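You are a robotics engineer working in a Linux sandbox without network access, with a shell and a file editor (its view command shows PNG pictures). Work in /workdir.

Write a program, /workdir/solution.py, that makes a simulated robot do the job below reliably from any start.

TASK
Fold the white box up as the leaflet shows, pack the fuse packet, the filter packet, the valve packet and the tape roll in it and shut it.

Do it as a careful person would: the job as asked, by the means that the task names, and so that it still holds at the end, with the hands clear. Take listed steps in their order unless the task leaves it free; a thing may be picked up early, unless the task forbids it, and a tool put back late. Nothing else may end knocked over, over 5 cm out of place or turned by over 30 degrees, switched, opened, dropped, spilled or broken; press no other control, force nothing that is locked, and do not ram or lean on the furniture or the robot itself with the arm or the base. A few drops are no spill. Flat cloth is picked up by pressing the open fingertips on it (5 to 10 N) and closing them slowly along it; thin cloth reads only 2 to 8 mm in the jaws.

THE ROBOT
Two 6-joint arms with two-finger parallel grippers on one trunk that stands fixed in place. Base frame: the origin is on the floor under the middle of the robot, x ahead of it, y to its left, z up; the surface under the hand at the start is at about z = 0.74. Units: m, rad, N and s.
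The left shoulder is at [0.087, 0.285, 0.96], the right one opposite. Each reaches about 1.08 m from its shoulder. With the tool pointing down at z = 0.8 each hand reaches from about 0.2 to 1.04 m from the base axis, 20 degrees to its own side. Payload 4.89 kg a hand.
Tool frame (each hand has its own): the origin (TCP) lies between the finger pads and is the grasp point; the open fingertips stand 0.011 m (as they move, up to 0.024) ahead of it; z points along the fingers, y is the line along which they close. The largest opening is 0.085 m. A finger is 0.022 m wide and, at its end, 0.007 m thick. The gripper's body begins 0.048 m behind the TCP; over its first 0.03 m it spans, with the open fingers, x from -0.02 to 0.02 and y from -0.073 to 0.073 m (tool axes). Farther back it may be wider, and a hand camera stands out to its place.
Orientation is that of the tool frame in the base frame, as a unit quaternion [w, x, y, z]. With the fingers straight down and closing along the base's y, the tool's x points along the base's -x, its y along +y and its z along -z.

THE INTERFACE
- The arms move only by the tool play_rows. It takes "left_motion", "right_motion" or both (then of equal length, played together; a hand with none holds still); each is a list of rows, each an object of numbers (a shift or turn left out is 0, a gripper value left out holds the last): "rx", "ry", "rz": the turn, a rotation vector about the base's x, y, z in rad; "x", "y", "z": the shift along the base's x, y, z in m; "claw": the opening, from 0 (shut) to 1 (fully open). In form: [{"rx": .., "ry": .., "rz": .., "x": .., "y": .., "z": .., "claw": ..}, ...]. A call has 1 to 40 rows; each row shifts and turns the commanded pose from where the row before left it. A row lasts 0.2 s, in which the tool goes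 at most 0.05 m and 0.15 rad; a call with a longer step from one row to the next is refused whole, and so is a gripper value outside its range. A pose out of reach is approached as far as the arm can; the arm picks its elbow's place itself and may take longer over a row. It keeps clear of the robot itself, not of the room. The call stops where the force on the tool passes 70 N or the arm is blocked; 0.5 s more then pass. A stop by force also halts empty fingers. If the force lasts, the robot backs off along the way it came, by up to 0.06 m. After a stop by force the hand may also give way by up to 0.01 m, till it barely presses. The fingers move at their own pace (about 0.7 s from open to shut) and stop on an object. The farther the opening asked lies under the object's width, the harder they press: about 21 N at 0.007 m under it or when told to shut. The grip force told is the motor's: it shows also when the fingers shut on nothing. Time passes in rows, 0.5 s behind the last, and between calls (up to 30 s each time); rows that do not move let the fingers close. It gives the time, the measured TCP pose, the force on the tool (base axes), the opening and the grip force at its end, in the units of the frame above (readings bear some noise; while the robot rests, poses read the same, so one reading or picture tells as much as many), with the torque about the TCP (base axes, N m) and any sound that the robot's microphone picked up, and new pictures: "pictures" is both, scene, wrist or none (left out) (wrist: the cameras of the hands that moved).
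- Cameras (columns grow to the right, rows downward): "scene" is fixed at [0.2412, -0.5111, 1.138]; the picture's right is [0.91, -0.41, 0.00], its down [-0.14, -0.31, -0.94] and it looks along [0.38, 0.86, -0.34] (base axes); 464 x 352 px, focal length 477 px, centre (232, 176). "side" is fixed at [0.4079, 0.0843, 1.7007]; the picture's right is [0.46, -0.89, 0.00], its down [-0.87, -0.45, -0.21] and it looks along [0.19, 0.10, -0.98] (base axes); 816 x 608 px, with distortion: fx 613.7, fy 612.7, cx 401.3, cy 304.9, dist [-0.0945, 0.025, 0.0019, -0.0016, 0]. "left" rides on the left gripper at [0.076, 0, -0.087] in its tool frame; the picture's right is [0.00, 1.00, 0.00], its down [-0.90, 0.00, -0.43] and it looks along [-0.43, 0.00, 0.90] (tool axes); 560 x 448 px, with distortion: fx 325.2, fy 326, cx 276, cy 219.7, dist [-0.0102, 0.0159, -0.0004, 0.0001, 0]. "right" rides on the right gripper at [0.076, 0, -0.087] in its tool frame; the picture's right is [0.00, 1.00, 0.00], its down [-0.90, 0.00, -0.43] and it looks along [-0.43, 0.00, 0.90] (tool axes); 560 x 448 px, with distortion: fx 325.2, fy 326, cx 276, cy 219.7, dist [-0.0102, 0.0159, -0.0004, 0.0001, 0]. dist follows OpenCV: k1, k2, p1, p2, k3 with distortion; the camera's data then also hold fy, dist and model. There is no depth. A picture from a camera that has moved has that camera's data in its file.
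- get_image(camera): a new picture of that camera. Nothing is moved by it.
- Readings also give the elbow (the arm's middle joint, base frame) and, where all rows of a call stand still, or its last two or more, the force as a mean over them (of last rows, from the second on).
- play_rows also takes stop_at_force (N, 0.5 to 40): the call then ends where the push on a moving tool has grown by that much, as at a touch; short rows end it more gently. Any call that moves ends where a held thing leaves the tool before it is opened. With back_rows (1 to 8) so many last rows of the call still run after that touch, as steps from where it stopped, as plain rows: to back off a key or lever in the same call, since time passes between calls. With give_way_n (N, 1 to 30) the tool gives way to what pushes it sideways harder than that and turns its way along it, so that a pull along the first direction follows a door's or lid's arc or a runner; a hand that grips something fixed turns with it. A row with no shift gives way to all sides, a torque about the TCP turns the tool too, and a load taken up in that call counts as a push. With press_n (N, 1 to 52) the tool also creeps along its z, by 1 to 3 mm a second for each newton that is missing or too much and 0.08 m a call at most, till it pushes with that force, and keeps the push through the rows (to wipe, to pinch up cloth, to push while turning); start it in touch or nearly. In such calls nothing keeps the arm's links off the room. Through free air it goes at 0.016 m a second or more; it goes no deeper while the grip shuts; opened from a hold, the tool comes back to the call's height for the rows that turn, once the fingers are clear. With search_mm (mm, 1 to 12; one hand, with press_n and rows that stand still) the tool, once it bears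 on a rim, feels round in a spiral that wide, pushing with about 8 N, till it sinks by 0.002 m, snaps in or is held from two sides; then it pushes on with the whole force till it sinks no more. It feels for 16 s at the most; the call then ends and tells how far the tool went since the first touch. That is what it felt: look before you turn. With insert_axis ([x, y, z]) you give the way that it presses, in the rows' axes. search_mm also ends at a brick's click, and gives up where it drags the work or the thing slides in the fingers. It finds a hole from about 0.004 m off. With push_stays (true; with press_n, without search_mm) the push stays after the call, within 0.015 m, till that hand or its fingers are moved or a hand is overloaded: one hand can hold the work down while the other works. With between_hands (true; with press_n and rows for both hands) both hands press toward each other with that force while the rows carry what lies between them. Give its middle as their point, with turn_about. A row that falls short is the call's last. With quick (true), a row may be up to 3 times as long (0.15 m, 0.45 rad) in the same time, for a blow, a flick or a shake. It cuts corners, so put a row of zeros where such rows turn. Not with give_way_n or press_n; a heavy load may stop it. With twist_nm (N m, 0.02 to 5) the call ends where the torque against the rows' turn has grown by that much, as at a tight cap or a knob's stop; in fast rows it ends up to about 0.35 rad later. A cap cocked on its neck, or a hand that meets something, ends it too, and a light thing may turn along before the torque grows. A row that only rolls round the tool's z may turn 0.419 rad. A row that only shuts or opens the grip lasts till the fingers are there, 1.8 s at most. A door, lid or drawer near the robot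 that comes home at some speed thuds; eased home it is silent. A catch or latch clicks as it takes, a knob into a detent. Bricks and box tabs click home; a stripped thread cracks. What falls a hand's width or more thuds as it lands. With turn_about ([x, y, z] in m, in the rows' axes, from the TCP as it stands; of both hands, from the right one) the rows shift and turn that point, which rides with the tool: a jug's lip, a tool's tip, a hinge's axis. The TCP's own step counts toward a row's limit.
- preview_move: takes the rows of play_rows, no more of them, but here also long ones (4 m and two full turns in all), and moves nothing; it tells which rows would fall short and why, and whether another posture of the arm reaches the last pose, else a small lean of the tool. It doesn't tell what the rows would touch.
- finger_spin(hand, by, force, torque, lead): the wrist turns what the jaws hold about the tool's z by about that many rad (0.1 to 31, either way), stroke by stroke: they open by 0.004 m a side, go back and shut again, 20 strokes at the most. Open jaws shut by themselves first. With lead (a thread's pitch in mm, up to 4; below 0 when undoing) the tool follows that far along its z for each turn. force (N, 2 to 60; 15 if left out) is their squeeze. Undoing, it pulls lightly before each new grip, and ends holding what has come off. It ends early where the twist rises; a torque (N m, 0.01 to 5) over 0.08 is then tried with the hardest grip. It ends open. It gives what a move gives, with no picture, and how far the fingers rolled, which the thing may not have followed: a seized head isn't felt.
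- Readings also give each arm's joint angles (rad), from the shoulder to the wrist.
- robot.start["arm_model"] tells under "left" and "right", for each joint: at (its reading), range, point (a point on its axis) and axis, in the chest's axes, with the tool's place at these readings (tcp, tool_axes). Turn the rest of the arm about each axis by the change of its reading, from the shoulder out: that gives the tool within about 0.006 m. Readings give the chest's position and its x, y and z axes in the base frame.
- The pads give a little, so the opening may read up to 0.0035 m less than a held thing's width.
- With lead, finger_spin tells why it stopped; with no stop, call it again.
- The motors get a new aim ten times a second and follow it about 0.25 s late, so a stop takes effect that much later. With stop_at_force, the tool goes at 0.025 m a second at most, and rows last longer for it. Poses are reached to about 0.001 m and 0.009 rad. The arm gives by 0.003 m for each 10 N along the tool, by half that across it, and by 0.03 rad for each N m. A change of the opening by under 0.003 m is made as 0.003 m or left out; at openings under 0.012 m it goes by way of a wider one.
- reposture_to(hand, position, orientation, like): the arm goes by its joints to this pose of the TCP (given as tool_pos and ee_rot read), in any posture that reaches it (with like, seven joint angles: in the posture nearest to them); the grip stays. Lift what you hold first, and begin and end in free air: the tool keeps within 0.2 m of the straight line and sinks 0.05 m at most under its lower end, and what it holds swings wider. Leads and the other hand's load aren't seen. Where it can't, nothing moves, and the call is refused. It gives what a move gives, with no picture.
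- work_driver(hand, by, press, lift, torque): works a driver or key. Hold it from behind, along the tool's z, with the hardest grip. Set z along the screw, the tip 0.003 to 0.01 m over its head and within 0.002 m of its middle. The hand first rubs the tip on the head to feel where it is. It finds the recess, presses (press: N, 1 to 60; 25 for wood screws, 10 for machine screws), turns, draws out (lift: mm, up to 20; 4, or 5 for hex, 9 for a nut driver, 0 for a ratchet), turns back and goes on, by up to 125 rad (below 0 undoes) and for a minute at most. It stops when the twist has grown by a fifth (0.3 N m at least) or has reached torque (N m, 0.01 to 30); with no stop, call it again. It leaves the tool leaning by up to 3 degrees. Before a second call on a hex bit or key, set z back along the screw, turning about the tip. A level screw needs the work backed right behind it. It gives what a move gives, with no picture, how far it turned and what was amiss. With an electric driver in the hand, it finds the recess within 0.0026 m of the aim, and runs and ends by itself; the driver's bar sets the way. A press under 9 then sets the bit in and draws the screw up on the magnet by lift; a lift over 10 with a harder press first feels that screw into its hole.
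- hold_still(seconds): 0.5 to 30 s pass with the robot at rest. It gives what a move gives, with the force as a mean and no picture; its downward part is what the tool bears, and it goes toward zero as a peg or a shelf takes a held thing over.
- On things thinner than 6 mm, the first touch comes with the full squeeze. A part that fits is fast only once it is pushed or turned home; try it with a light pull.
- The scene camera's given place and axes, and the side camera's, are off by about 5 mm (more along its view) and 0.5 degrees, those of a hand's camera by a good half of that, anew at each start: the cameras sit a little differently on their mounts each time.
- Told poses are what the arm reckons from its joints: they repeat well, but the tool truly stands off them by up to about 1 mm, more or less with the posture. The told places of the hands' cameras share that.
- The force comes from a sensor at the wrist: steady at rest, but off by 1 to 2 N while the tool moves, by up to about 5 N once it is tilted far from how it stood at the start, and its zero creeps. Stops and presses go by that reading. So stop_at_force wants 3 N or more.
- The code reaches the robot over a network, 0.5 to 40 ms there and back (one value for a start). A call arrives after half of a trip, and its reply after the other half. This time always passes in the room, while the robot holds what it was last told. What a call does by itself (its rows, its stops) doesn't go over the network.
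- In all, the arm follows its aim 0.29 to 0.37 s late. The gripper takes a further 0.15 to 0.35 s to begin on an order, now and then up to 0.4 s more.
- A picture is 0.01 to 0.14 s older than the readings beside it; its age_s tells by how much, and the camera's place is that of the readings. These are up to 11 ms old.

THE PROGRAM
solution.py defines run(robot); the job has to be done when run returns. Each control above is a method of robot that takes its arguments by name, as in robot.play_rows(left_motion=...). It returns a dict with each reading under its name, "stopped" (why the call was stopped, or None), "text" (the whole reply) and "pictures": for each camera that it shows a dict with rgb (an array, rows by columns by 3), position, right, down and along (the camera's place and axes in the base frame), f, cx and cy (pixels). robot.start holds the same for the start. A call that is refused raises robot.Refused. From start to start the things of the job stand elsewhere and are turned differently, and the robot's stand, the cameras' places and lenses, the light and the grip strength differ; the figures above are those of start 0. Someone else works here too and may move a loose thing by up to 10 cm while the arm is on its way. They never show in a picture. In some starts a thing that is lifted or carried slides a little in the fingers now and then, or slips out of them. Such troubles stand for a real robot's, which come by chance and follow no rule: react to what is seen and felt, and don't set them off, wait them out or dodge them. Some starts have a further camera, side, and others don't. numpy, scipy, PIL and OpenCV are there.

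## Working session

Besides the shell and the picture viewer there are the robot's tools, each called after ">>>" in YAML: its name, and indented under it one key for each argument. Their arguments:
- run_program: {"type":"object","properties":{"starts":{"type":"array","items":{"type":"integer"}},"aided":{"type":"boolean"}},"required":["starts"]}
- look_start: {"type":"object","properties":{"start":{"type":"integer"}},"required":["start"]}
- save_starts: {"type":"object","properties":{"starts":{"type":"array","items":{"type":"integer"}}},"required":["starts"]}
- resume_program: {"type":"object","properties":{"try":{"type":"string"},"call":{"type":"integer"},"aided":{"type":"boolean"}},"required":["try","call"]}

Start 0 reads:
clock: 0.0
left_tool_pos: [0.5144, 0.3743, 1.0632]
left_ee_rot: [0.0, -0.001, 1.0, 0.0]
left_contact_force: [0.0, 0.0, 0.0]
left_ft_torque: [0.0, 0.0, 0.0]
left_opening: 0.0851
left_grasp_force: 0.0
left_joint angles: [-0.197, -0.112, 0.0, 1.881, 1.77, 1.571, -0.195]
left_elbow: [0.0151, 0.4042, 1.3819]
right_tool_pos: [0.5555, -0.0768, 1.0475]
right_ee_rot: [0.0, 0.0, 1.0, 0.0]
right_contact_force: [0.0, 0.0, 0.0]
right_ft_torque: [0.0, 0.0, 0.0]
right_opening: 0.0851
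right_grasp_force: 0.0
right_joint angles: [0.382, 0.248, 0.0, 1.534, 1.782, 1.571, 0.38]
right_elbow: [0.1542, -0.375, 1.372]
chest position: [0.0001, -0.0001, 0.9598]
chest axes: [[1.0, 0.0, 0.0], [0.0, 1.0, 0.0], [0.0, 0.0, 1.0]]
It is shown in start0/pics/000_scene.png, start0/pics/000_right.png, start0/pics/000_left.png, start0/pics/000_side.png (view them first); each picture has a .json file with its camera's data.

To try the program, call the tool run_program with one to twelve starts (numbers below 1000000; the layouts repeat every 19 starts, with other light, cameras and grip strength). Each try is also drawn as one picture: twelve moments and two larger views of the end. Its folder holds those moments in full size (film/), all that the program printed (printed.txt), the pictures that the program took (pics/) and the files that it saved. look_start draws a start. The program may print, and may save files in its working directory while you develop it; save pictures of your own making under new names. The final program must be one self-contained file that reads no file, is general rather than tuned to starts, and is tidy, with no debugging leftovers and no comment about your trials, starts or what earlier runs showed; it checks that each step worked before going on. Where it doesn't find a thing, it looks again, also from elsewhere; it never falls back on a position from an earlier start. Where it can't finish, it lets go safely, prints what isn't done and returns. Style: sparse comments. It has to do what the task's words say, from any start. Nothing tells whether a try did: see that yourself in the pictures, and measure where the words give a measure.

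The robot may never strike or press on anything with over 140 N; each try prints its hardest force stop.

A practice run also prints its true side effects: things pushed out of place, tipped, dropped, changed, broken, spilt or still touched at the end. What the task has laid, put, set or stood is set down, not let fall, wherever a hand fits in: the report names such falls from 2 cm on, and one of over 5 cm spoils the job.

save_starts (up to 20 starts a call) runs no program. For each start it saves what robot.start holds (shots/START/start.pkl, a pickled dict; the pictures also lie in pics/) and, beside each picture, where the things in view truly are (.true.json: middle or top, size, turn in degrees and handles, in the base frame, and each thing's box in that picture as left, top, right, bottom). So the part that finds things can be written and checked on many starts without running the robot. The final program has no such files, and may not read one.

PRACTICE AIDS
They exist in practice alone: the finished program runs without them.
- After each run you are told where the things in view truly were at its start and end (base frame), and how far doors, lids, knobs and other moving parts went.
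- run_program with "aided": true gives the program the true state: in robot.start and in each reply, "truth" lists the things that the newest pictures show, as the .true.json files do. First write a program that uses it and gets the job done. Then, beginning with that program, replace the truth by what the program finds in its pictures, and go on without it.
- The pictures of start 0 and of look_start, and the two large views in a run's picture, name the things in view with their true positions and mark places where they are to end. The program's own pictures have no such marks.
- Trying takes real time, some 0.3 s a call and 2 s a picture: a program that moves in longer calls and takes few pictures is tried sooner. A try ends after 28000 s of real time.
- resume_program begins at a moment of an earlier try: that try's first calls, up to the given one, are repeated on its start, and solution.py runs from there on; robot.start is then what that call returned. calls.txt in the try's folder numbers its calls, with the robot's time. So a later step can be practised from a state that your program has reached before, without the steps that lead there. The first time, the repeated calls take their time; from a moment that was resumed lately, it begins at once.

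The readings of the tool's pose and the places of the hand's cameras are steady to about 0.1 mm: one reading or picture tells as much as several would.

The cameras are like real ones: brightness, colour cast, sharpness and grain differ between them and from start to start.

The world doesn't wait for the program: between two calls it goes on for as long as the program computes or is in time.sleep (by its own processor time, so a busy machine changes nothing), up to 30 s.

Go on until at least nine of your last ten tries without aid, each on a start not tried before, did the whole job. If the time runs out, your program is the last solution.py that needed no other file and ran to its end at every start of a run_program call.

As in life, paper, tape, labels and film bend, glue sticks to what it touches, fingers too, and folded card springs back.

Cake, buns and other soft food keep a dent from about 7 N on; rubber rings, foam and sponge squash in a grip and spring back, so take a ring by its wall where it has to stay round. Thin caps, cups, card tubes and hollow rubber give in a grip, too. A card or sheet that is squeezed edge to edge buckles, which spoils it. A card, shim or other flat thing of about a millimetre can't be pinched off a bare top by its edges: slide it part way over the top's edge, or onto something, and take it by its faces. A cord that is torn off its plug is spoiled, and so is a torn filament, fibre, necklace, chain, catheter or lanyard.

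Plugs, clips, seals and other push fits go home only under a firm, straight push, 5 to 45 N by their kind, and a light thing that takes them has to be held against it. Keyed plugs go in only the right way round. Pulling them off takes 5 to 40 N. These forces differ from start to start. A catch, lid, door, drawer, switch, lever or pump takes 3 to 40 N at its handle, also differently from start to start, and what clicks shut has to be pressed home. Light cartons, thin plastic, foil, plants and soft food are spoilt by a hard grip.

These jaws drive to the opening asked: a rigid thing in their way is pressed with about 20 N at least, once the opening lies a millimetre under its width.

```bash
cd /workdir; ls -laR . | head -60; nproc; free -g; python3 -V; pip list 2>/dev/null | head -50
```

```text
.:
total 16
drwxr-xr-x  4 agent agent 4096 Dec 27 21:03 .
drwxr-xr-x 22 root  root  4096 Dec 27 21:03 ..
drwxr-xr-x  2 agent agent 4096 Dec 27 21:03 pics
drwxr-xr-x  3 agent agent 4096 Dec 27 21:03 start0

./pics:
total 8
drwxr-xr-x 2 agent agent 4096 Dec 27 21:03 .
drwxr-xr-x 4 agent agent 4096 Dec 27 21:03 ..

./start0:
total 12
drwxr-xr-x 3 agent agent 4096 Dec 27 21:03 .
drwxr-xr-x 4 agent agent 4096 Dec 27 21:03 ..
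drwxr-xr-x 2 agent agent 4096 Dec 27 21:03 pics

./start0/pics:
total 1644
drwxr-xr-x 2 agent agent   4096 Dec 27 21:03 .
drwxr-xr-x 3 agent agent   4096 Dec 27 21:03 ..
-rw-r--r-- 1 agent agent    272 Jan  1  1970 000_left.json
-rw-r--r-- 1 agent agent 386082 Jan  1  1970 000_left.png
-rw-r--r-- 1 agent agent    274 Jan  1  1970 000_right.json
-rw-r--r-- 1 agent agent 323678 Jan  1  1970 000_right.png
-rw-r--r-- 1 agent agent    198 Jan  1  1970 000_scene.json
-rw-r--r-- 1 agent agent 278580 Jan  1  1970 000_scene.png
-rw-r--r-- 1 agent agent    276 Jan  1  1970 000_side.json
-rw-r--r-- 1 agent agent 655484 Jan  1  1970 000_side.png
2
               total        used        free      shared  buff/cache   available
Mem:               3           0           3           0           0           3
Swap:              0           0           0
Python 3.13.15
```

View /workdir/start0/pics/000_scene.png

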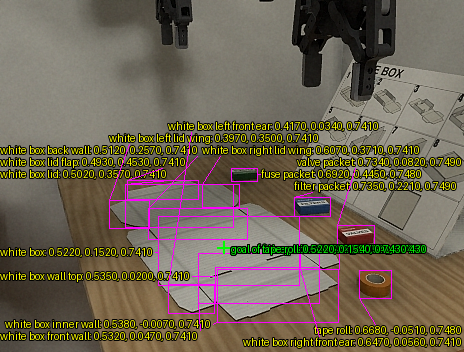

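View /workdir/start0/pics/000_side.png

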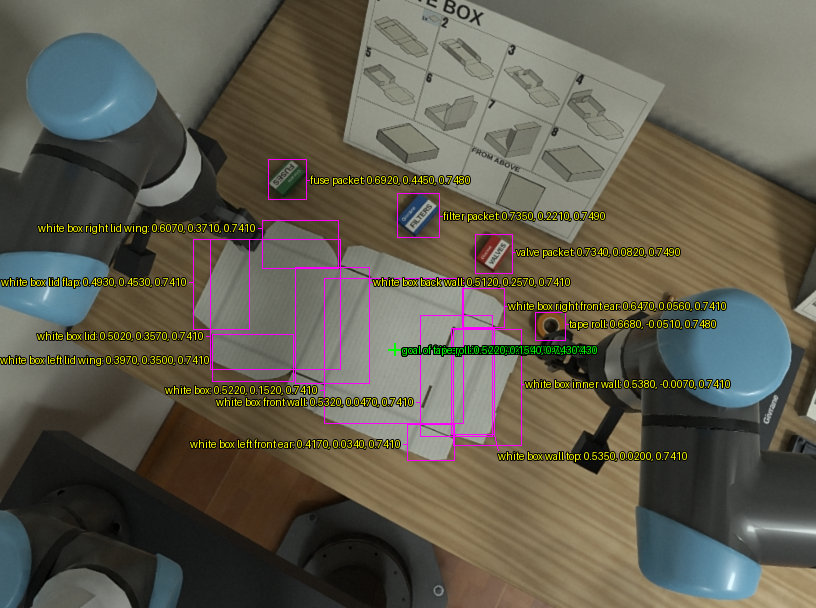

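View /workdir/start0/pics/000_left.png

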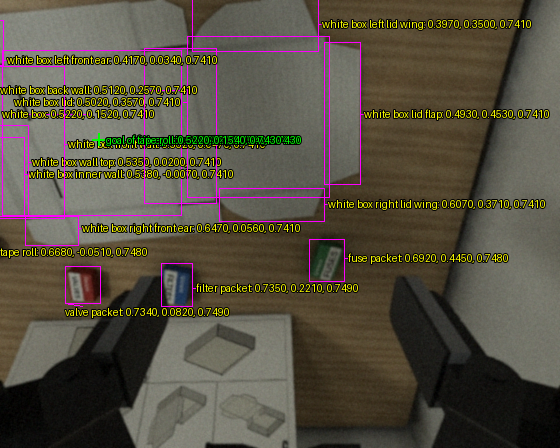

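View /workdir/start0/pics/000_right.png

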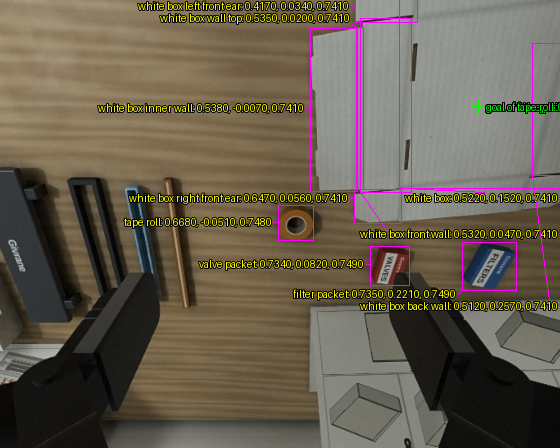

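>>> save_starts:
  starts: [0,1,2,3,4,5,6,7,8,9,10,11,12,13,14,15,16,17,18]

```text
shots/0: start.pkl, pics/000_scene.true.json, pics/000_right.true.json, pics/000_left.true.json, pics/000_side.true.json
shots/1: start.pkl, pics/000_scene.true.json, pics/000_right.true.json, pics/000_left.true.json, pics/000_side.true.json
shots/2: start.pkl, pics/000_scene.true.json, pics/000_right.true.json, pics/000_left.true.json, pics/000_side.true.json
shots/3: start.pkl, pics/000_scene.true.json, pics/000_right.true.json, pics/000_left.true.json, pics/000_side.true.json
shots/4: start.pkl, pics/000_scene.true.json, pics/000_right.true.json, pics/000_left.true.json, pics/000_side.true.json
shots/5: start.pkl, pics/000_scene.true.json, pics/000_right.true.json, pics/000_left.true.json, pics/000_side.true.json
shots/6: start.pkl, pics/000_scene.true.json, pics/000_right.true.json, pics/000_left.true.json, pics/000_side.true.json
shots/7: start.pkl, pics/000_scene.true.json, pics/000_right.true.json, pics/000_left.true.json, pics/000_side.true.json
shots/8: start.pkl, pics/000_scene.true.json, pics/000_right.true.json, pics/000_left.true.json, pics/000_side.true.json
shots/9: start.pkl, pics/000_scene.true.json, pics/000_right.true.json, pics/000_left.true.json, pics/000_side.true.json
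shots/10: start.pkl, pics/000_scene.true.json, pics/000_right.true.json, pics/000_left.true.json, pics/000_side.true.json
shots/11: start.pkl, pics/000_scene.true.json, pics/000_right.true.json, pics/000_left.true.json, pics/000_side.true.json
shots/12: start.pkl, pics/000_scene.true.json, pics/000_right.true.json, pics/000_left.true.json, pics/000_side.true.json
shots/13: start.pkl, pics/000_scene.true.json, pics/000_right.true.json, pics/000_left.true.json, pics/000_side.true.json
shots/14: start.pkl, pics/000_scene.true.json, pics/000_right.true.json, pics/000_left.true.json, pics/000_side.true.json
shots/15: start.pkl, pics/000_scene.true.json, pics/000_right.true.json, pics/000_left.true.json, pics/000_side.true.json
shots/16: start.pkl, pics/000_scene.true.json, pics/000_right.true.json, pics/000_left.true.json, pics/000_side.true.json
shots/17: start.pkl, pics/000_scene.true.json, pics/000_right.true.json, pics/000_left.true.json, pics/000_side.true.json
shots/18: start.pkl, pics/000_scene.true.json, pics/000_right.true.json, pics/000_left.true.json, pics/000_side.true.json
```

```bash
cd /workdir; cat start0/pics/*.json; python3 -c "
import numpy, scipy, PIL, cv2; print(numpy.__version__, scipy.__version__, PIL.__version__, cv2.__version__)"; python3 -c "import matplotlib" ; python3 -c "import mujoco"; which gcc g++
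```

```text
{"position": [0.4379, 0.3749, 1.15], "right": [-0.0016, 1.0, 0.0001], "down": [0.9022, 0.0014, 0.4312], "along": [0.4312, 0.0007, -0.9022], "f": 325.2, "cx": 276.0, "cy": 219.7, "fy": 326.0, "dist": [-0.0102, 0.0159, -0.0004, 0.0001, 0], "model": "radial", "age_s": 0.111}{"position": [0.4784, -0.0777, 1.1346], "right": [-0.0004, 1.0, -0.0002], "down": [0.9022, 0.0004, 0.4315], "along": [0.4315, -0.0, -0.9022], "f": 325.2, "cx": 276.0, "cy": 219.7, "fy": 326.0, "dist": [-0.0102, 0.0159, -0.0004, 0.0001, 0], "model": "radial", "age_s": 0.102}{"position": [0.2412, -0.5111, 1.138], "right": [0.9138, -0.4061, 0.0], "down": [-0.1393, -0.3133, -0.9394], "along": [0.3815, 0.8584, -0.3429], "f": 476.7, "cx": 232.0, "cy": 176.0, "age_s": 0.109}{"position": [0.4079, 0.0843, 1.7007], "right": [0.4616, -0.8871, 0.0], "down": [-0.8675, -0.4514, -0.2089], "along": [0.1853, 0.0964, -0.9779], "f": 613.7, "cx": 401.3, "cy": 304.9, "fy": 612.7, "dist": [-0.0945, 0.025, 0.0019, -0.0016, 0], "model": "radial", "age_s": 0.124}2.3.5 1.16.1 12.3.0 4.12.0Traceback (most recent call last):
  File "<string>", line 1, in <module>
    import matplotlib
ModuleNotFoundError: No module named 'matplotlib'
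which: no gcc in (/usr/local/sbin:/usr/local/bin:/usr/sbin:/usr/bin:/sbin:/bin)
which: no g++ in (/usr/local/sbin:/usr/local/bin:/usr/sbin:/usr/bin:/sbin:/bin)
```

```bash
cd /workdir; ls shots/0/pics; python3 - <<'E'
import json,pickle
for c in ['side','scene','left','right']:
    print(c, open(f'shots/0/pics/000_{c}.true.json').read()[:6000] if c=='side' else '')
s=pickle.load(open('shots/0/start.pkl','rb'))
for k,v in s.items():
    if k=='pictures':
        print({c:list(p.keys()) for c,p in v.items()})
    else: print(k,':',v)
E
```

```text
000_left.json
000_left.png
000_left.true.json
000_right.json
000_right.png
000_right.true.json
000_scene.json
000_scene.png
000_scene.true.json
000_side.json
000_side.png
000_side.true.json
side {"time_s": 0.0, "things": [{"name": "white box", "centre": [0.522, 0.152, 0.741], "size": [0.183, 0.163, 0.003], "yaw": 6.0, "tilt": 0, "foot_top_z": [0.74, 0.743], "box": [324, 278, 463, 423]}, {"name": "fuse packet", "centre": [0.692, 0.445, 0.748], "size": [0.055, 0.035, 0.017], "yaw": 167.0, "tilt": 0, "foot_top_z": [0.74, 0.757], "box": [268, 159, 306, 199]}, {"name": "white box inside", "top": [0.522, 0.154, 0.743], "size": [0.156, 0.126], "yaw": 6.0}, {"name": "filter packet", "centre": [0.735, 0.221, 0.749], "size": [0.06, 0.04, 0.018], "yaw": -12.0, "tilt": 0, "foot_top_z": [0.74, 0.758], "box": [397, 193, 439, 237]}, {"name": "valve packet", "centre": [0.734, 0.082, 0.749], "size": [0.05, 0.036, 0.018], "yaw": -7.0, "tilt": 0, "foot_top_z": [0.74, 0.758], "box": [475, 234, 512, 273]}, {"name": "tape roll", "centre": [0.668, -0.051, 0.748], "size": [0.044, 0.044, 0.017], "yaw": -104.0, "tilt": 0, "foot_top_z": [0.74, 0.757], "box": [535, 312, 565, 340]}, {"name": "white box inner wall", "centre": [0.538, -0.007, 0.741], "handles":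 [[0.539, -0.023, 0.741]], "moves": "turns", "axis": [-1.0, -0.1, 0.0], "pivot": [0.535, 0.016, 0.741], "now": 0.0, "shut_open": [90.0, 0.0], "box": [453, 329, 521, 445]}, {"name": "white box wall top", "centre": [0.535, 0.02, 0.741], "moves": "turns", "axis": [-1.0, -0.1, 0.0], "pivot": [0.535, 0.023, 0.741], "now": -0.0, "shut_open": [90.0, 0.0], "box": [451, 328, 494, 434]}, {"name": "white box lid", "centre": [0.502, 0.357, 0.741], "moves": "turns", "axis": [1.0, 0.1, 0.0], "pivot": [0.509, 0.281, 0.741], "now": 0.0, "shut_open": [90.0, 0.0], "box": [210, 239, 340, 369]}, {"name": "white box front wall", "centre": [0.532, 0.047, 0.741], "moves": "turns", "axis": [-1.0, -0.1, 0.0], "pivot": [0.53, 0.071, 0.741], "now": -0.0, "shut_open": [90.0, 0.0], "box": [420, 315, 492, 436]}, {"name": "white box lid flap", "centre": [0.493, 0.453, 0.741], "handles": [[0.491, 0.465, 0.741]], "moves": "turns", "axis": [1.0, 0.1, 0.0], "pivot": [0.495, 0.433, 0.741], "now": 0.0, "shut_open": [90.0, 0.0], "box": [193, 239, 249, 329]}, {"name": "white box right lid wing", "centre": [0.607, 0.371, 0.741], "handles": [[0.619, 0.383, 0.741]], "moves": "turns", "axis": [0.1, -1.0, 0.0], "pivot": [0.589, 0.366, 0.741], "now": 0.0, "shut_open": [90.0, 0.0], "box": [262, 220, 338, 268]}, {"name": "white box back wall", "centre": [0.512, 0.257, 0.741], "moves": "turns", "axis": [1.0, 0.1, 0.0], "pivot": [0.514, 0.233, 0.741], "now": -0.0, "shut_open": [90.0, 0.0], "box": [295, 267, 369, 383]}, {"name": "white box left lid wing", "centre": [0.397, 0.35, 0.741], "handles": [[0.382, 0.36, 0.741]], "moves": "turns", "axis": [-0.1, 1.0, 0.0], "pivot": [0.415, 0.349, 0.741], "now": 0.0, "shut_open": [90.0, 0.0], "box": [212, 334, 293, 381]}, {"name": "white box right front ear", "centre": [0.647, 0.056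, 0.741], "handles": [[0.645, 0.033, 0.741]], "moves": "turns", "axis": [-1.0, -0.1, 0.0], "pivot": [0.645, 0.086, 0.741], "now": -0.0, "shut_open": [90.0, 0.0], "box": [462, 288, 504, 327]}, {"name": "white box left front ear", "centre": [0.417, 0.034, 0.741], "handles": [[0.429, 0.012, 0.741]], "moves": "turns", "axis": [-1.0, -0.1, 0.0], "pivot": [0.414, 0.063, 0.741], "now": -0.0, "shut_open": [90.0, 0.0], "box": [407, 424, 454, 460]}]}
scene 
left 
right 
stopped : None
text : clock: 0.0
left_tool_pos: [0.5144, 0.3743, 1.0632]
left_ee_rot: [0.0, -0.001, 1.0, 0.0]
left_contact_force: [0.0, 0.0, 0.0]
left_ft_torque: [0.0, 0.0, 0.0]
left_opening: 0.0851
left_grasp_force: 0.0
left_joint angles: [-0.197, -0.112, 0.0, 1.881, 1.77, 1.571, -0.195]
left_elbow: [0.0151, 0.4042, 1.3819]
right_tool_pos: [0.5555, -0.0768, 1.0475]
right_ee_rot: [0.0, 0.0, 1.0, 0.0]
right_contact_force: [0.0, 0.0, 0.0]
right_ft_torque: [0.0, 0.0, 0.0]
right_opening: 0.0851
right_grasp_force: 0.0
right_joint angles: [0.382, 0.248, 0.0, 1.534, 1.782, 1.571, 0.38]
right_elbow: [0.1542, -0.375, 1.372]
chest position: [0.0001, -0.0001, 0.9598]
chest axes: [[1.0, 0.0, 0.0], [0.0, 1.0, 0.0], [0.0, 0.0, 1.0]]
clock : 0.0
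left_tool_pos : [0.5144, 0.3743, 1.0632]
left_ee_rot : [0.0, -0.001, 1.0, 0.0]
left_contact_force : [0.0, 0.0, 0.0]
left_ft_torque : [0.0, 0.0, 0.0]
left_opening : 0.0851
left_grasp_force : 0.0
left_joint angles : [-0.197, -0.112, 0.0, 1.881, 1.77, 1.571, -0.195]
left_elbow : [0.0151, 0.4042, 1.3819]
right_tool_pos : [0.5555, -0.0768, 1.0475]
right_ee_rot : [0.0, 0.0, 1.0, 0.0]
right_contact_force : [0.0, 0.0, 0.0]
right_ft_torque : [0.0, 0.0, 0.0]
right_opening : 0.0851
right_grasp_force : 0.0
right_joint angles : [0.382, 0.248, 0.0, 1.534, 1.782, 1.571, 0.38]
right_elbow : [0.1542, -0.375, 1.372]
chest position : [0.0001, -0.0001, 0.9598]
chest axes : [[1.0, 0.0, 0.0], [0.0, 1.0, 0.0], [0.0, 0.0, 1.0]]
{'scene': ['position', 'right', 'down', 'along', 'f', 'cx', 'cy', 'age_s', 'rgb'], 'right': ['position', 'right', 'down', 'along', 'f', 'cx', 'cy', 'fy', 'dist', 'model', 'age_s', 'rgb'], 'left': ['position', 'right', 'down', 'along', 'f', 'cx', 'cy', 'fy', 'dist', 'model', 'age_s', 'rgb'], 'side': ['position', 'right', 'down', 'along', 'f', 'cx', 'cy', 'fy', 'dist', 'model', 'age_s', 'rgb']}
arm_model : {'left': {'at': [-0.1974, -0.1124, 0.0, 1.88164, 1.76907, 1.57115, -0.19583], 'range': [[-2.96706, 2.96706], [-1.65806, 1.95477], [0.0, 0.0], [0.03491, 2.86234], [-1.15192, 4.76475], [-2.96706, 2.96706], [-3.05433, 3.05433]], 'point': [[0.06, 0.42, 0.0], [0.0871, 0.2847, 0.0], [0.0871, 0.2847, 0.0], [0.0146, 0.4038, 0.4223], [0.3915, 0.4792, 0.345], [0.4164, 0.3546, 0.345], [0.5144, 0.3743, 0.245]], 'axis': [[0.0, 0.0, -1.0], [-0.1962, 0.9806, 0.0], [0.0, 0.0, 0.0], [-0.1962, 0.9806, 0.0], [0.1962, -0.9806, 0.0], [0.9806, 0.1962, -0.0003], [0.0003, -0.0003, 1.0]], 'slides': [False, False, False, False, False, False, False], 'tcp': [0.5144, 0.3743, 0.1029], 'tool_axes': [[-1.0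, -0.0016, 0.0003], [-0.0016, 1.0, 0.0003], [-0.0003, 0.0003, -1.0]]}, 'right': {'at': [0.38135, 0.24766, 0.0, 1.53484, 1.78285, 1.57097, 0.38118], 'range': [[-2.96706, 2.96706], [-1.65806, 1.95477], [0.0, 0.0], [0.03491, 2.86234], [-1.15192, 4.76475], [-2.96706, 2.96706], [-3.05433, 3.05433]], 'point': [[0.06, -0.42, 0.0], [0.0086, -0.2919, 0.0], [0.0086, -0.2919, 0.0], [0.1541, -0.3747, 0.412], [0.5098, -0.2321, 0.3296], [0.4625, -0.1142, 0.3296], [0.5554, -0.077, 0.2297]], 'axis': [[0.0, 0.0, 1.0], [-0.3723, 0.9281, 0.0], [0.0, 0.0, 0.0], [-0.3723, 0.9281, 0.0], [0.3723, -0.9281, 0.0], [-0.9281, -0.3723, -0.0003], [0.0003, 0.0, -1.0]], 'slides': [False, False, False, False, False, False, False], 'tcp': [0.5554, -0.077, 0.0876], 'tool_axes': [[-1.0, -0.0003, -0.0003], [-0.0003, 1.0, 0.0], [0.0003, 0.0, -1.0]]}}
```

View /workdir/shots/0/pics/000_side.png

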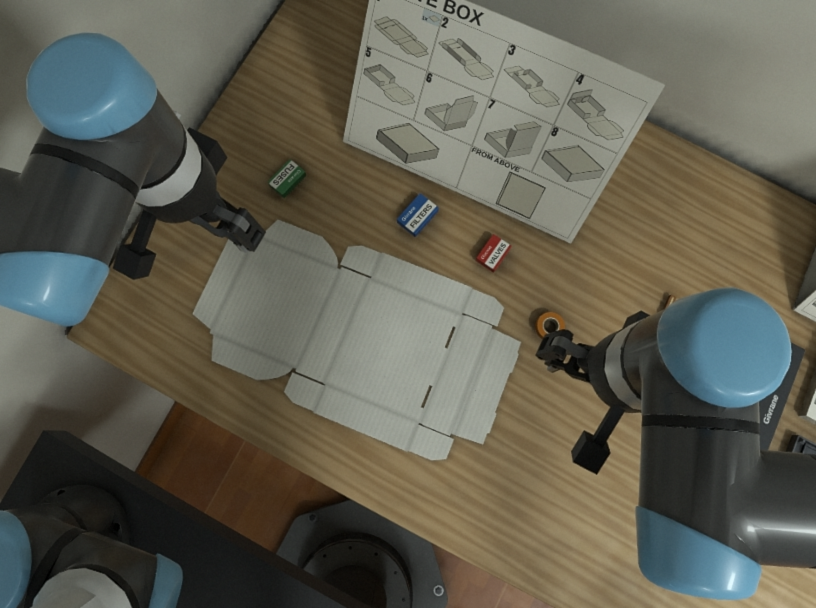

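```bash
cd /workdir; python3 - <<'E'
import json,pickle,os,numpy as np,cv2
ims=[]
for i in range(19):
    s=pickle.load(open(f'shots/{i}/start.pkl','rb'))
    th={}
    for c in s['pictures']:
        for t in json.load(open(f'shots/{i}/pics/000_{c}.true.json'))['things']: th[t['name']]=t
    print(i,list(s['pictures']),s['left_tool_pos'],s['right_tool_pos'],s['chest position'])
    for n,t in th.items():
        if 'size' in t: print('    ',n,t.get('centre',t.get('top')),t['size'],t['yaw'])
    print('    ',[n for n,t in th.items() if 'size' not in t and n not in ['white box '+x for x in ['inner wall','wall top','lid','front wall','lid flap','right lid wing','back wall','left lid wing','right front ear','left front ear']]])
E
```

```text
0 ['scene', 'right', 'left', 'side'] [0.5144, 0.3743, 1.0632] [0.5555, -0.0768, 1.0475] [0.0001, -0.0001, 0.9598]
     white box [0.522, 0.152, 0.741] [0.183, 0.163, 0.003] 6.0
     fuse packet [0.692, 0.445, 0.748] [0.055, 0.035, 0.017] 167.0
     white box inside [0.522, 0.154, 0.743] [0.156, 0.126] 6.0
     filter packet [0.735, 0.221, 0.749] [0.06, 0.04, 0.018] -12.0
     valve packet [0.734, 0.082, 0.749] [0.05, 0.036, 0.018] -7.0
     tape roll [0.668, -0.051, 0.748] [0.044, 0.044, 0.017] -104.0
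     []
1 ['scene', 'right', 'left', 'side'] [0.5766, 0.3956, 1.0657] [0.6884, -0.2617, 0.9853] [0.0, -0.0, 0.9599]
     white box [0.448, 0.011, 0.741] [0.183, 0.163, 0.003] 36.0
     fuse packet [0.614, 0.26, 0.748] [0.055, 0.035, 0.017] 2.0
     white box inside [0.447, 0.012, 0.743] [0.156, 0.126] 36.0
     filter packet [0.671, 0.097, 0.749] [0.06, 0.04, 0.018] 142.0
     valve packet [0.737, 0.244, 0.749] [0.05, 0.036, 0.018] -162.0
     tape roll [0.703, -0.078, 0.748] [0.044, 0.044, 0.017] 64.0
     heater bar [0.708, -0.26, 0.746] [0.2, 0.01, 0.012] 0.0
     drip tray [0.708, -0.305, 0.747] [0.18, 0.016, 0.014] 0.0
     oblong gasket [0.708, -0.365, 0.746] [0.2, 0.036, 0.012] 0.0
     dark lid [0.708, -0.453, 0.752] [0.234, 0.069, 0.025] 0.0
     []
2 ['scene', 'right', 'left', 'side'] [0.5059, 0.4438, 0.9962] [0.6531, -0.2821, 0.9964] [0.0002, 0.0001, 0.96]
     white box [0.413, 0.128, 0.741] [0.183, 0.163, 0.003] 32.0
     fuse packet [0.537, 0.309, 0.748] [0.055, 0.035, 0.017] -94.0
     white box inside [0.412, 0.13, 0.743] [0.156, 0.126] 32.0
     filter packet [0.6, 0.208, 0.749] [0.06, 0.04, 0.018] 98.0
     valve packet [0.681, 0.055, 0.749] [0.05, 0.036, 0.018] 112.0
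     tape roll [0.67, -0.068, 0.748] [0.044, 0.044, 0.017] -32.0
     heater bar [0.658, -0.26, 0.746] [0.2, 0.01, 0.012] 0.0
     drip tray [0.658, -0.305, 0.747] [0.18, 0.016, 0.014] 0.0
     oblong gasket [0.658, -0.365, 0.746] [0.2, 0.036, 0.012] 0.0
     dark lid [0.658, -0.453, 0.752] [0.234, 0.069, 0.025] 0.0
     ['white box right back ear', 'white box right side']
3 ['scene', 'right', 'left', 'side'] [0.5757, 0.3615, 0.9995] [0.5404, -0.1482, 1.0491] [0.0001, -0.0001, 0.96]
     white box [0.48, 0.042, 0.741] [0.183, 0.163, 0.003] -33.0
     fuse packet [0.628, 0.405, 0.748] [0.055, 0.035, 0.017] -148.0
     white box inside [0.481, 0.043, 0.743] [0.156, 0.126] -33.0
     filter packet [0.658, 0.211, 0.752] [0.06, 0.04, 0.018] -173.0
     valve packet [0.727, 0.181, 0.752] [0.05, 0.036, 0.018] -84.0
     tape roll [0.728, 0.042, 0.748] [0.044, 0.044, 0.017] 120.0
     ['white box right side', 'white box left back ear']
4 ['scene', 'right', 'left', 'side'] [0.5436, 0.3322, 0.9921] [0.5412, -0.1451, 0.997] [0.0002, -0.0, 0.9597]
     white box [0.652, -0.004, 0.741] [0.183, 0.163, 0.003] -31.0
     fuse packet [0.827, 0.084, 0.751] [0.055, 0.035, 0.017] 60.0
     white box inside [0.653, -0.003, 0.743] [0.156, 0.126] -31.0
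     filter packet [0.637, 0.329, 0.749] [0.06, 0.04, 0.018] -10.0
     valve packet [0.829, -0.042, 0.749] [0.05, 0.036, 0.018] 56.0
     tape roll [0.788, 0.168, 0.751] [0.044, 0.044, 0.017] 56.0
     ['white box left back ear', 'white box left side', 'white box right side']
5 ['scene', 'right', 'left', 'side'] [0.5286, 0.4254, 0.9827] [0.6618, -0.2048, 1.0367] [0.0002, -0.0001, 0.9601]
     white box [0.392, 0.095, 0.741] [0.183, 0.163, 0.003] -25.0
     fuse packet [0.682, 0.346, 0.748] [0.055, 0.035, 0.017] -97.0
     white box inside [0.393, 0.096, 0.743] [0.156, 0.126] -25.0
     filter packet [0.572, -0.084, 0.749] [0.06, 0.04, 0.018] -21.0
     valve packet [0.621, 0.132, 0.749] [0.05, 0.036, 0.018] -173.0
     tape roll [0.589, 0.005, 0.748] [0.044, 0.044, 0.017] 108.0
     heater bar [0.608, -0.26, 0.746] [0.2, 0.01, 0.012] 0.0
     drip tray [0.608, -0.305, 0.747] [0.18, 0.016, 0.014] 0.0
     oblong gasket [0.608, -0.365, 0.746] [0.2, 0.036, 0.012] 0.0
     box leaflet [0.771, 0.068, 0.873] [0.42, 0.193, 0.265] -87.0
     ['white box left back ear']
6 ['scene', 'right', 'left', 'side'] [0.6345, 0.2848, 0.9889] [0.6496, -0.2434, 1.0106] [0.0001, 0.0, 0.96]
     white box [0.524, -0.029, 0.741] [0.183, 0.163, 0.003] -23.0
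     fuse packet [0.586, 0.353, 0.748] [0.055, 0.035, 0.017] 39.0
     white box inside [0.525, -0.028, 0.743] [0.156, 0.126] -23.0
     filter packet [0.681, 0.156, 0.752] [0.06, 0.04, 0.018] 141.0
     valve packet [0.717, 0.05, 0.751] [0.05, 0.036, 0.018] -140.0
     tape roll [0.759, -0.066, 0.748] [0.044, 0.044, 0.017] 35.0
     heater bar [0.708, -0.26, 0.746] [0.2, 0.01, 0.012] 0.0
     drip tray [0.708, -0.305, 0.747] [0.18, 0.016, 0.014] 0.0
     box leaflet [0.874, 0.206, 0.873] [0.42, 0.193, 0.265] -94.0
     oblong gasket [0.708, -0.365, 0.746] [0.2, 0.036, 0.012] 0.0
     ['white box right side']
7 ['scene', 'right', 'left', 'side'] [0.465, 0.3129, 1.0538] [0.5471, -0.1219, 1.0538] [-0.0, 0.0, 0.96]
     white box [0.414, 0.131, 0.741] [0.183, 0.163, 0.003] 14.0
     fuse packet [0.631, 0.253, 0.748] [0.055, 0.035, 0.017] 87.0
     white box inside [0.413, 0.132, 0.743] [0.156, 0.126] 14.0
     filter packet [0.588, 0.351, 0.749] [0.06, 0.04, 0.018] -116.0
     valve packet [0.623, 0.124, 0.749] [0.05, 0.036, 0.018] -61.0
     tape roll [0.585, -0.11, 0.748] [0.044, 0.044, 0.017] 32.0
     heater bar [0.608, -0.26, 0.746] [0.2, 0.01, 0.012] 0.0
     ['white box right back ear', 'white box right side']
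8 ['scene', 'right', 'left', 'side'] [0.6269, 0.3841, 1.0652] [0.5919, -0.1878, 1.0466] [0.0001, 0.0001, 0.9602]
     white box [0.449, -0.001, 0.741] [0.183, 0.163, 0.003] -28.0
     fuse packet [0.665, 0.106, 0.751] [0.055, 0.035, 0.017] -42.0
     white box inside [0.45, 0.0, 0.743] [0.156, 0.126] -28.0
     filter packet [0.673, 0.198, 0.752] [0.06, 0.04, 0.018] -87.0
     valve packet [0.651, 0.321, 0.749] [0.05, 0.036, 0.018] -158.0
     tape roll [0.63, -0.086, 0.748] [0.044, 0.044, 0.017] 123.0
     heater bar [0.708, -0.26, 0.746] [0.2, 0.01, 0.012] 0.0
     drip tray [0.708, -0.305, 0.747] [0.18, 0.016, 0.014] 0.0
     oblong gasket [0.708, -0.365, 0.746] [0.2, 0.036, 0.012] 0.0
     ['white box right side', 'white box right back ear']
9 ['scene', 'right', 'left', 'side'] [0.3956, 0.4487, 1.0692] [0.47, 0.0607, 1.009] [-0.0, 0.0, 0.9601]
     white box [0.398, 0.204, 0.741] [0.183, 0.163, 0.003] -34.0
     fuse packet [0.681, 0.279, 0.748] [0.055, 0.035, 0.017] -76.0
     white box inside [0.399, 0.205, 0.743] [0.156, 0.126] -34.0
     filter packet [0.669, 0.49, 0.749] [0.06, 0.04, 0.018] 125.0
     valve packet [0.683, 0.389, 0.749] [0.05, 0.036, 0.018] -176.0
     tape roll [0.644, 0.166, 0.748] [0.044, 0.044, 0.017] 123.0
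     ['white box right side', 'white box right back ear', 'white box left back ear']
10 ['scene', 'right', 'left', 'side'] [0.5165, 0.3633, 1.075] [0.5558, -0.0739, 1.0684] [0.0001, -0.0001, 0.9599]
     white box [0.5, 0.081, 0.741] [0.183, 0.163, 0.003] -32.0
     fuse packet [0.736, 0.429, 0.748] [0.055, 0.035, 0.017] 60.0
     white box inside [0.501, 0.082, 0.743] [0.156, 0.126] -32.0
     filter packet [0.699, 0.126, 0.751] [0.06, 0.04, 0.018] -60.0
     valve packet [0.651, 0.301, 0.752] [0.05, 0.036, 0.018] 128.0
     tape roll [0.722, 0.046, 0.748] [0.044, 0.044, 0.017] -158.0
     heater bar [0.708, -0.21, 0.746] [0.2, 0.01, 0.012] 0.0
     ['white box right side', 'white box left back ear']
11 ['scene', 'right', 'left', 'side'] [0.6631, 0.369, 1.0116] [0.5933, -0.1977, 1.0122] [0.0, 0.0002, 0.9598]
     white box [0.609, 0.02, 0.741] [0.183, 0.163, 0.003] 1.0
     fuse packet [0.706, 0.408, 0.748] [0.055, 0.035, 0.017] 111.0
     white box inside [0.608, 0.022, 0.743] [0.156, 0.126] 1.0
     filter packet [0.801, 0.136, 0.749] [0.06, 0.04, 0.018] -169.0
     valve packet [0.747, -0.086, 0.752] [0.05, 0.036, 0.018] 115.0
     tape roll [0.82, -0.071, 0.748] [0.044, 0.044, 0.017] 18.0
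     heater bar [0.808, -0.26, 0.746] [0.2, 0.01, 0.012] 0.0
     []
12 ['scene', 'right', 'left', 'side'] [0.5813, 0.3936, 1.077] [0.6623, -0.1604, 0.9936] [-0.0, 0.0001, 0.96]
     white box [0.405, 0.164, 0.742] [0.183, 0.163, 0.003] -20.0
     fuse packet [0.678, 0.267, 0.748] [0.055, 0.035, 0.017] -9.0
     white box inside [0.405, 0.166, 0.743] [0.156, 0.126] -20.0
     filter packet [0.636, 0.176, 0.749] [0.06, 0.04, 0.018] -105.0
     valve packet [0.605, 0.015, 0.749] [0.05, 0.036, 0.018] -141.0
     tape roll [0.62, -0.07, 0.748] [0.044, 0.044, 0.017] 53.0
     heater bar [0.658, -0.21, 0.746] [0.2, 0.01, 0.012] 0.0
     drip tray [0.658, -0.255, 0.747] [0.18, 0.016, 0.014] 0.0
     oblong gasket [0.658, -0.315, 0.746] [0.2, 0.036, 0.012] 0.0
     dark lid [0.658, -0.402, 0.752] [0.234, 0.069, 0.025] 0.0
     ['white box right back ear']
13 ['scene', 'right', 'left', 'side'] [0.5561, 0.3917, 1.0114] [0.5518, -0.0986, 1.0278] [0.0, -0.0001, 0.9601]
     white box [0.491, -0.001, 0.741] [0.183, 0.163, 0.003] 3.0
     fuse packet [0.68, 0.265, 0.748] [0.055, 0.035, 0.017] 163.0
     white box inside [0.491, 0.0, 0.743] [0.156, 0.126] 3.0
     filter packet [0.684, 0.393, 0.749] [0.06, 0.04, 0.018] -49.0
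     valve packet [0.695, 0.132, 0.749] [0.05, 0.036, 0.018] 81.0
     tape roll [0.729, 0.034, 0.748] [0.044, 0.044, 0.017] 121.0
     ['white box right side', 'white box left side']
14 ['scene', 'right', 'left', 'side'] [0.4578, 0.3236, 1.0447] [0.5598, -0.0028, 1.0291] [0.0001, 0.0001, 0.9598]
     white box [0.401, 0.11, 0.741] [0.183, 0.163, 0.003] 1.0
     fuse packet [0.582, 0.367, 0.748] [0.055, 0.035, 0.017] 32.0
     white box inside [0.401, 0.112, 0.743] [0.156, 0.126] 1.0
     filter packet [0.608, 0.212, 0.749] [0.06, 0.04, 0.018] 19.0
     valve packet [0.627, 0.138, 0.749] [0.05, 0.036, 0.018] 66.0
     tape roll [0.601, 0.048, 0.748] [0.044, 0.044, 0.017] 57.0
     ['white box right side', 'white box right back ear']
15 ['scene', 'right', 'left', 'side'] [0.4127, 0.529, 0.9976] [0.5572, 0.063, 1.0252] [-0.0001, -0.0001, 0.9599]
     white box [0.334, 0.198, 0.741] [0.183, 0.163, 0.003] -15.0
     fuse packet [0.626, 0.466, 0.748] [0.055, 0.035, 0.017] 73.0
     white box inside [0.335, 0.2, 0.743] [0.156, 0.126] -15.0
     filter packet [0.577, 0.285, 0.749] [0.06, 0.04, 0.018] 83.0
     valve packet [0.57, 0.132, 0.749] [0.05, 0.036, 0.018] 140.0
     tape roll [0.519, 0.056, 0.748] [0.044, 0.044, 0.017] -116.0
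     box leaflet [0.784, 0.171, 0.873] [0.42, 0.193, 0.265] -93.0
     heater bar [0.608, -0.16, 0.746] [0.2, 0.01, 0.012] 0.0
     ['white box right side', 'white box right back ear']
16 ['scene', 'right', 'left', 'side'] [0.6152, 0.4246, 1.0104] [0.5587, -0.0461, 1.0685] [0.0001, -0.0, 0.9602]
     white box [0.417, 0.121, 0.741] [0.183, 0.163, 0.003] 14.0
     fuse packet [0.604, 0.38, 0.748] [0.055, 0.035, 0.017] 118.0
     white box inside [0.417, 0.122, 0.743] [0.156, 0.126] 14.0
     filter packet [0.653, 0.228, 0.749] [0.06, 0.04, 0.018] 114.0
     valve packet [0.667, 0.079, 0.749] [0.05, 0.036, 0.018] -65.0
     tape roll [0.586, -0.057, 0.748] [0.044, 0.044, 0.017] -131.0
     box leaflet [0.837, 0.169, 0.873] [0.42, 0.193, 0.265] -98.0
     ['white box right back ear', 'white box right side']
17 ['scene', 'right', 'left', 'side'] [0.5902, 0.4523, 1.0602] [0.643, -0.1517, 0.9727] [0.0001, 0.0001, 0.9599]
     white box [0.41, 0.055, 0.741] [0.183, 0.163, 0.003] -17.0
     fuse packet [0.651, 0.225, 0.748] [0.055, 0.035, 0.017] 108.0
     white box inside [0.411, 0.057, 0.743] [0.156, 0.126] -17.0
     filter packet [0.616, 0.136, 0.749] [0.06, 0.04, 0.018] -94.0
     valve packet [0.609, 0.409, 0.749] [0.05, 0.036, 0.018] 175.0
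     tape roll [0.63, 0.005, 0.748] [0.044, 0.044, 0.017] 67.0
     heater bar [0.658, -0.21, 0.746] [0.2, 0.01, 0.012] 0.0
     drip tray [0.658, -0.255, 0.747] [0.18, 0.016, 0.014] 0.0
     oblong gasket [0.658, -0.315, 0.746] [0.2, 0.036, 0.012] 0.0
     dark lid [0.658, -0.402, 0.752] [0.234, 0.069, 0.025] 0.0
     ['white box right side']
18 ['scene', 'right', 'left', 'side'] [0.5458, 0.3131, 1.0409] [0.5501, -0.1088, 1.0676] [0.0002, 0.0001, 0.9599]
     white box [0.434, -0.002, 0.741] [0.183, 0.163, 0.003] 23.0
     fuse packet [0.696, 0.258, 0.748] [0.055, 0.035, 0.017] -150.0
     white box inside [0.433, 0.0, 0.743] [0.156, 0.126] 23.0
     filter packet [0.558, 0.216, 0.749] [0.06, 0.04, 0.018] 79.0
     valve packet [0.643, 0.127, 0.749] [0.05, 0.036, 0.018] -60.0
     tape roll [0.726, 0.164, 0.748] [0.044, 0.044, 0.017] 1.0
     heater bar [0.658, -0.26, 0.746] [0.2, 0.01, 0.012] 0.0
     ['white box right back ear', 'white box right side']
```

```bash
cd /workdir; mkdir -p v; python3 - <<'E'
import numpy as np,cv2
for k,rng in enumerate([range(1,7),range(7,13),range(13,19)]):
    ims=[cv2.imread(f'shots/{i}/pics/000_side.png') for i in rng]
    for im,i in zip(ims,rng): cv2.putText(im,str(i),(10,40),0,1.3,(0,255,255),3)
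    print([im.shape for im in ims])
    ims=[cv2.resize(im,(640,480),interpolation=cv2.INTER_AREA) for im in ims]
    cv2.imwrite(f'v/side{k}.jpg',np.vstack([np.hstack(ims[:3]),np.hstack(ims[3:])]))
E
```

```text
[(608, 816, 3), (608, 816, 3), (608, 816, 3), (608, 816, 3), (608, 816, 3), (608, 816, 3)]
[(608, 816, 3), (608, 816, 3), (608, 816, 3), (608, 816, 3), (608, 816, 3), (608, 816, 3)]
[(608, 816, 3), (608, 816, 3), (608, 816, 3), (608, 816, 3), (608, 816, 3), (608, 816, 3)]
```

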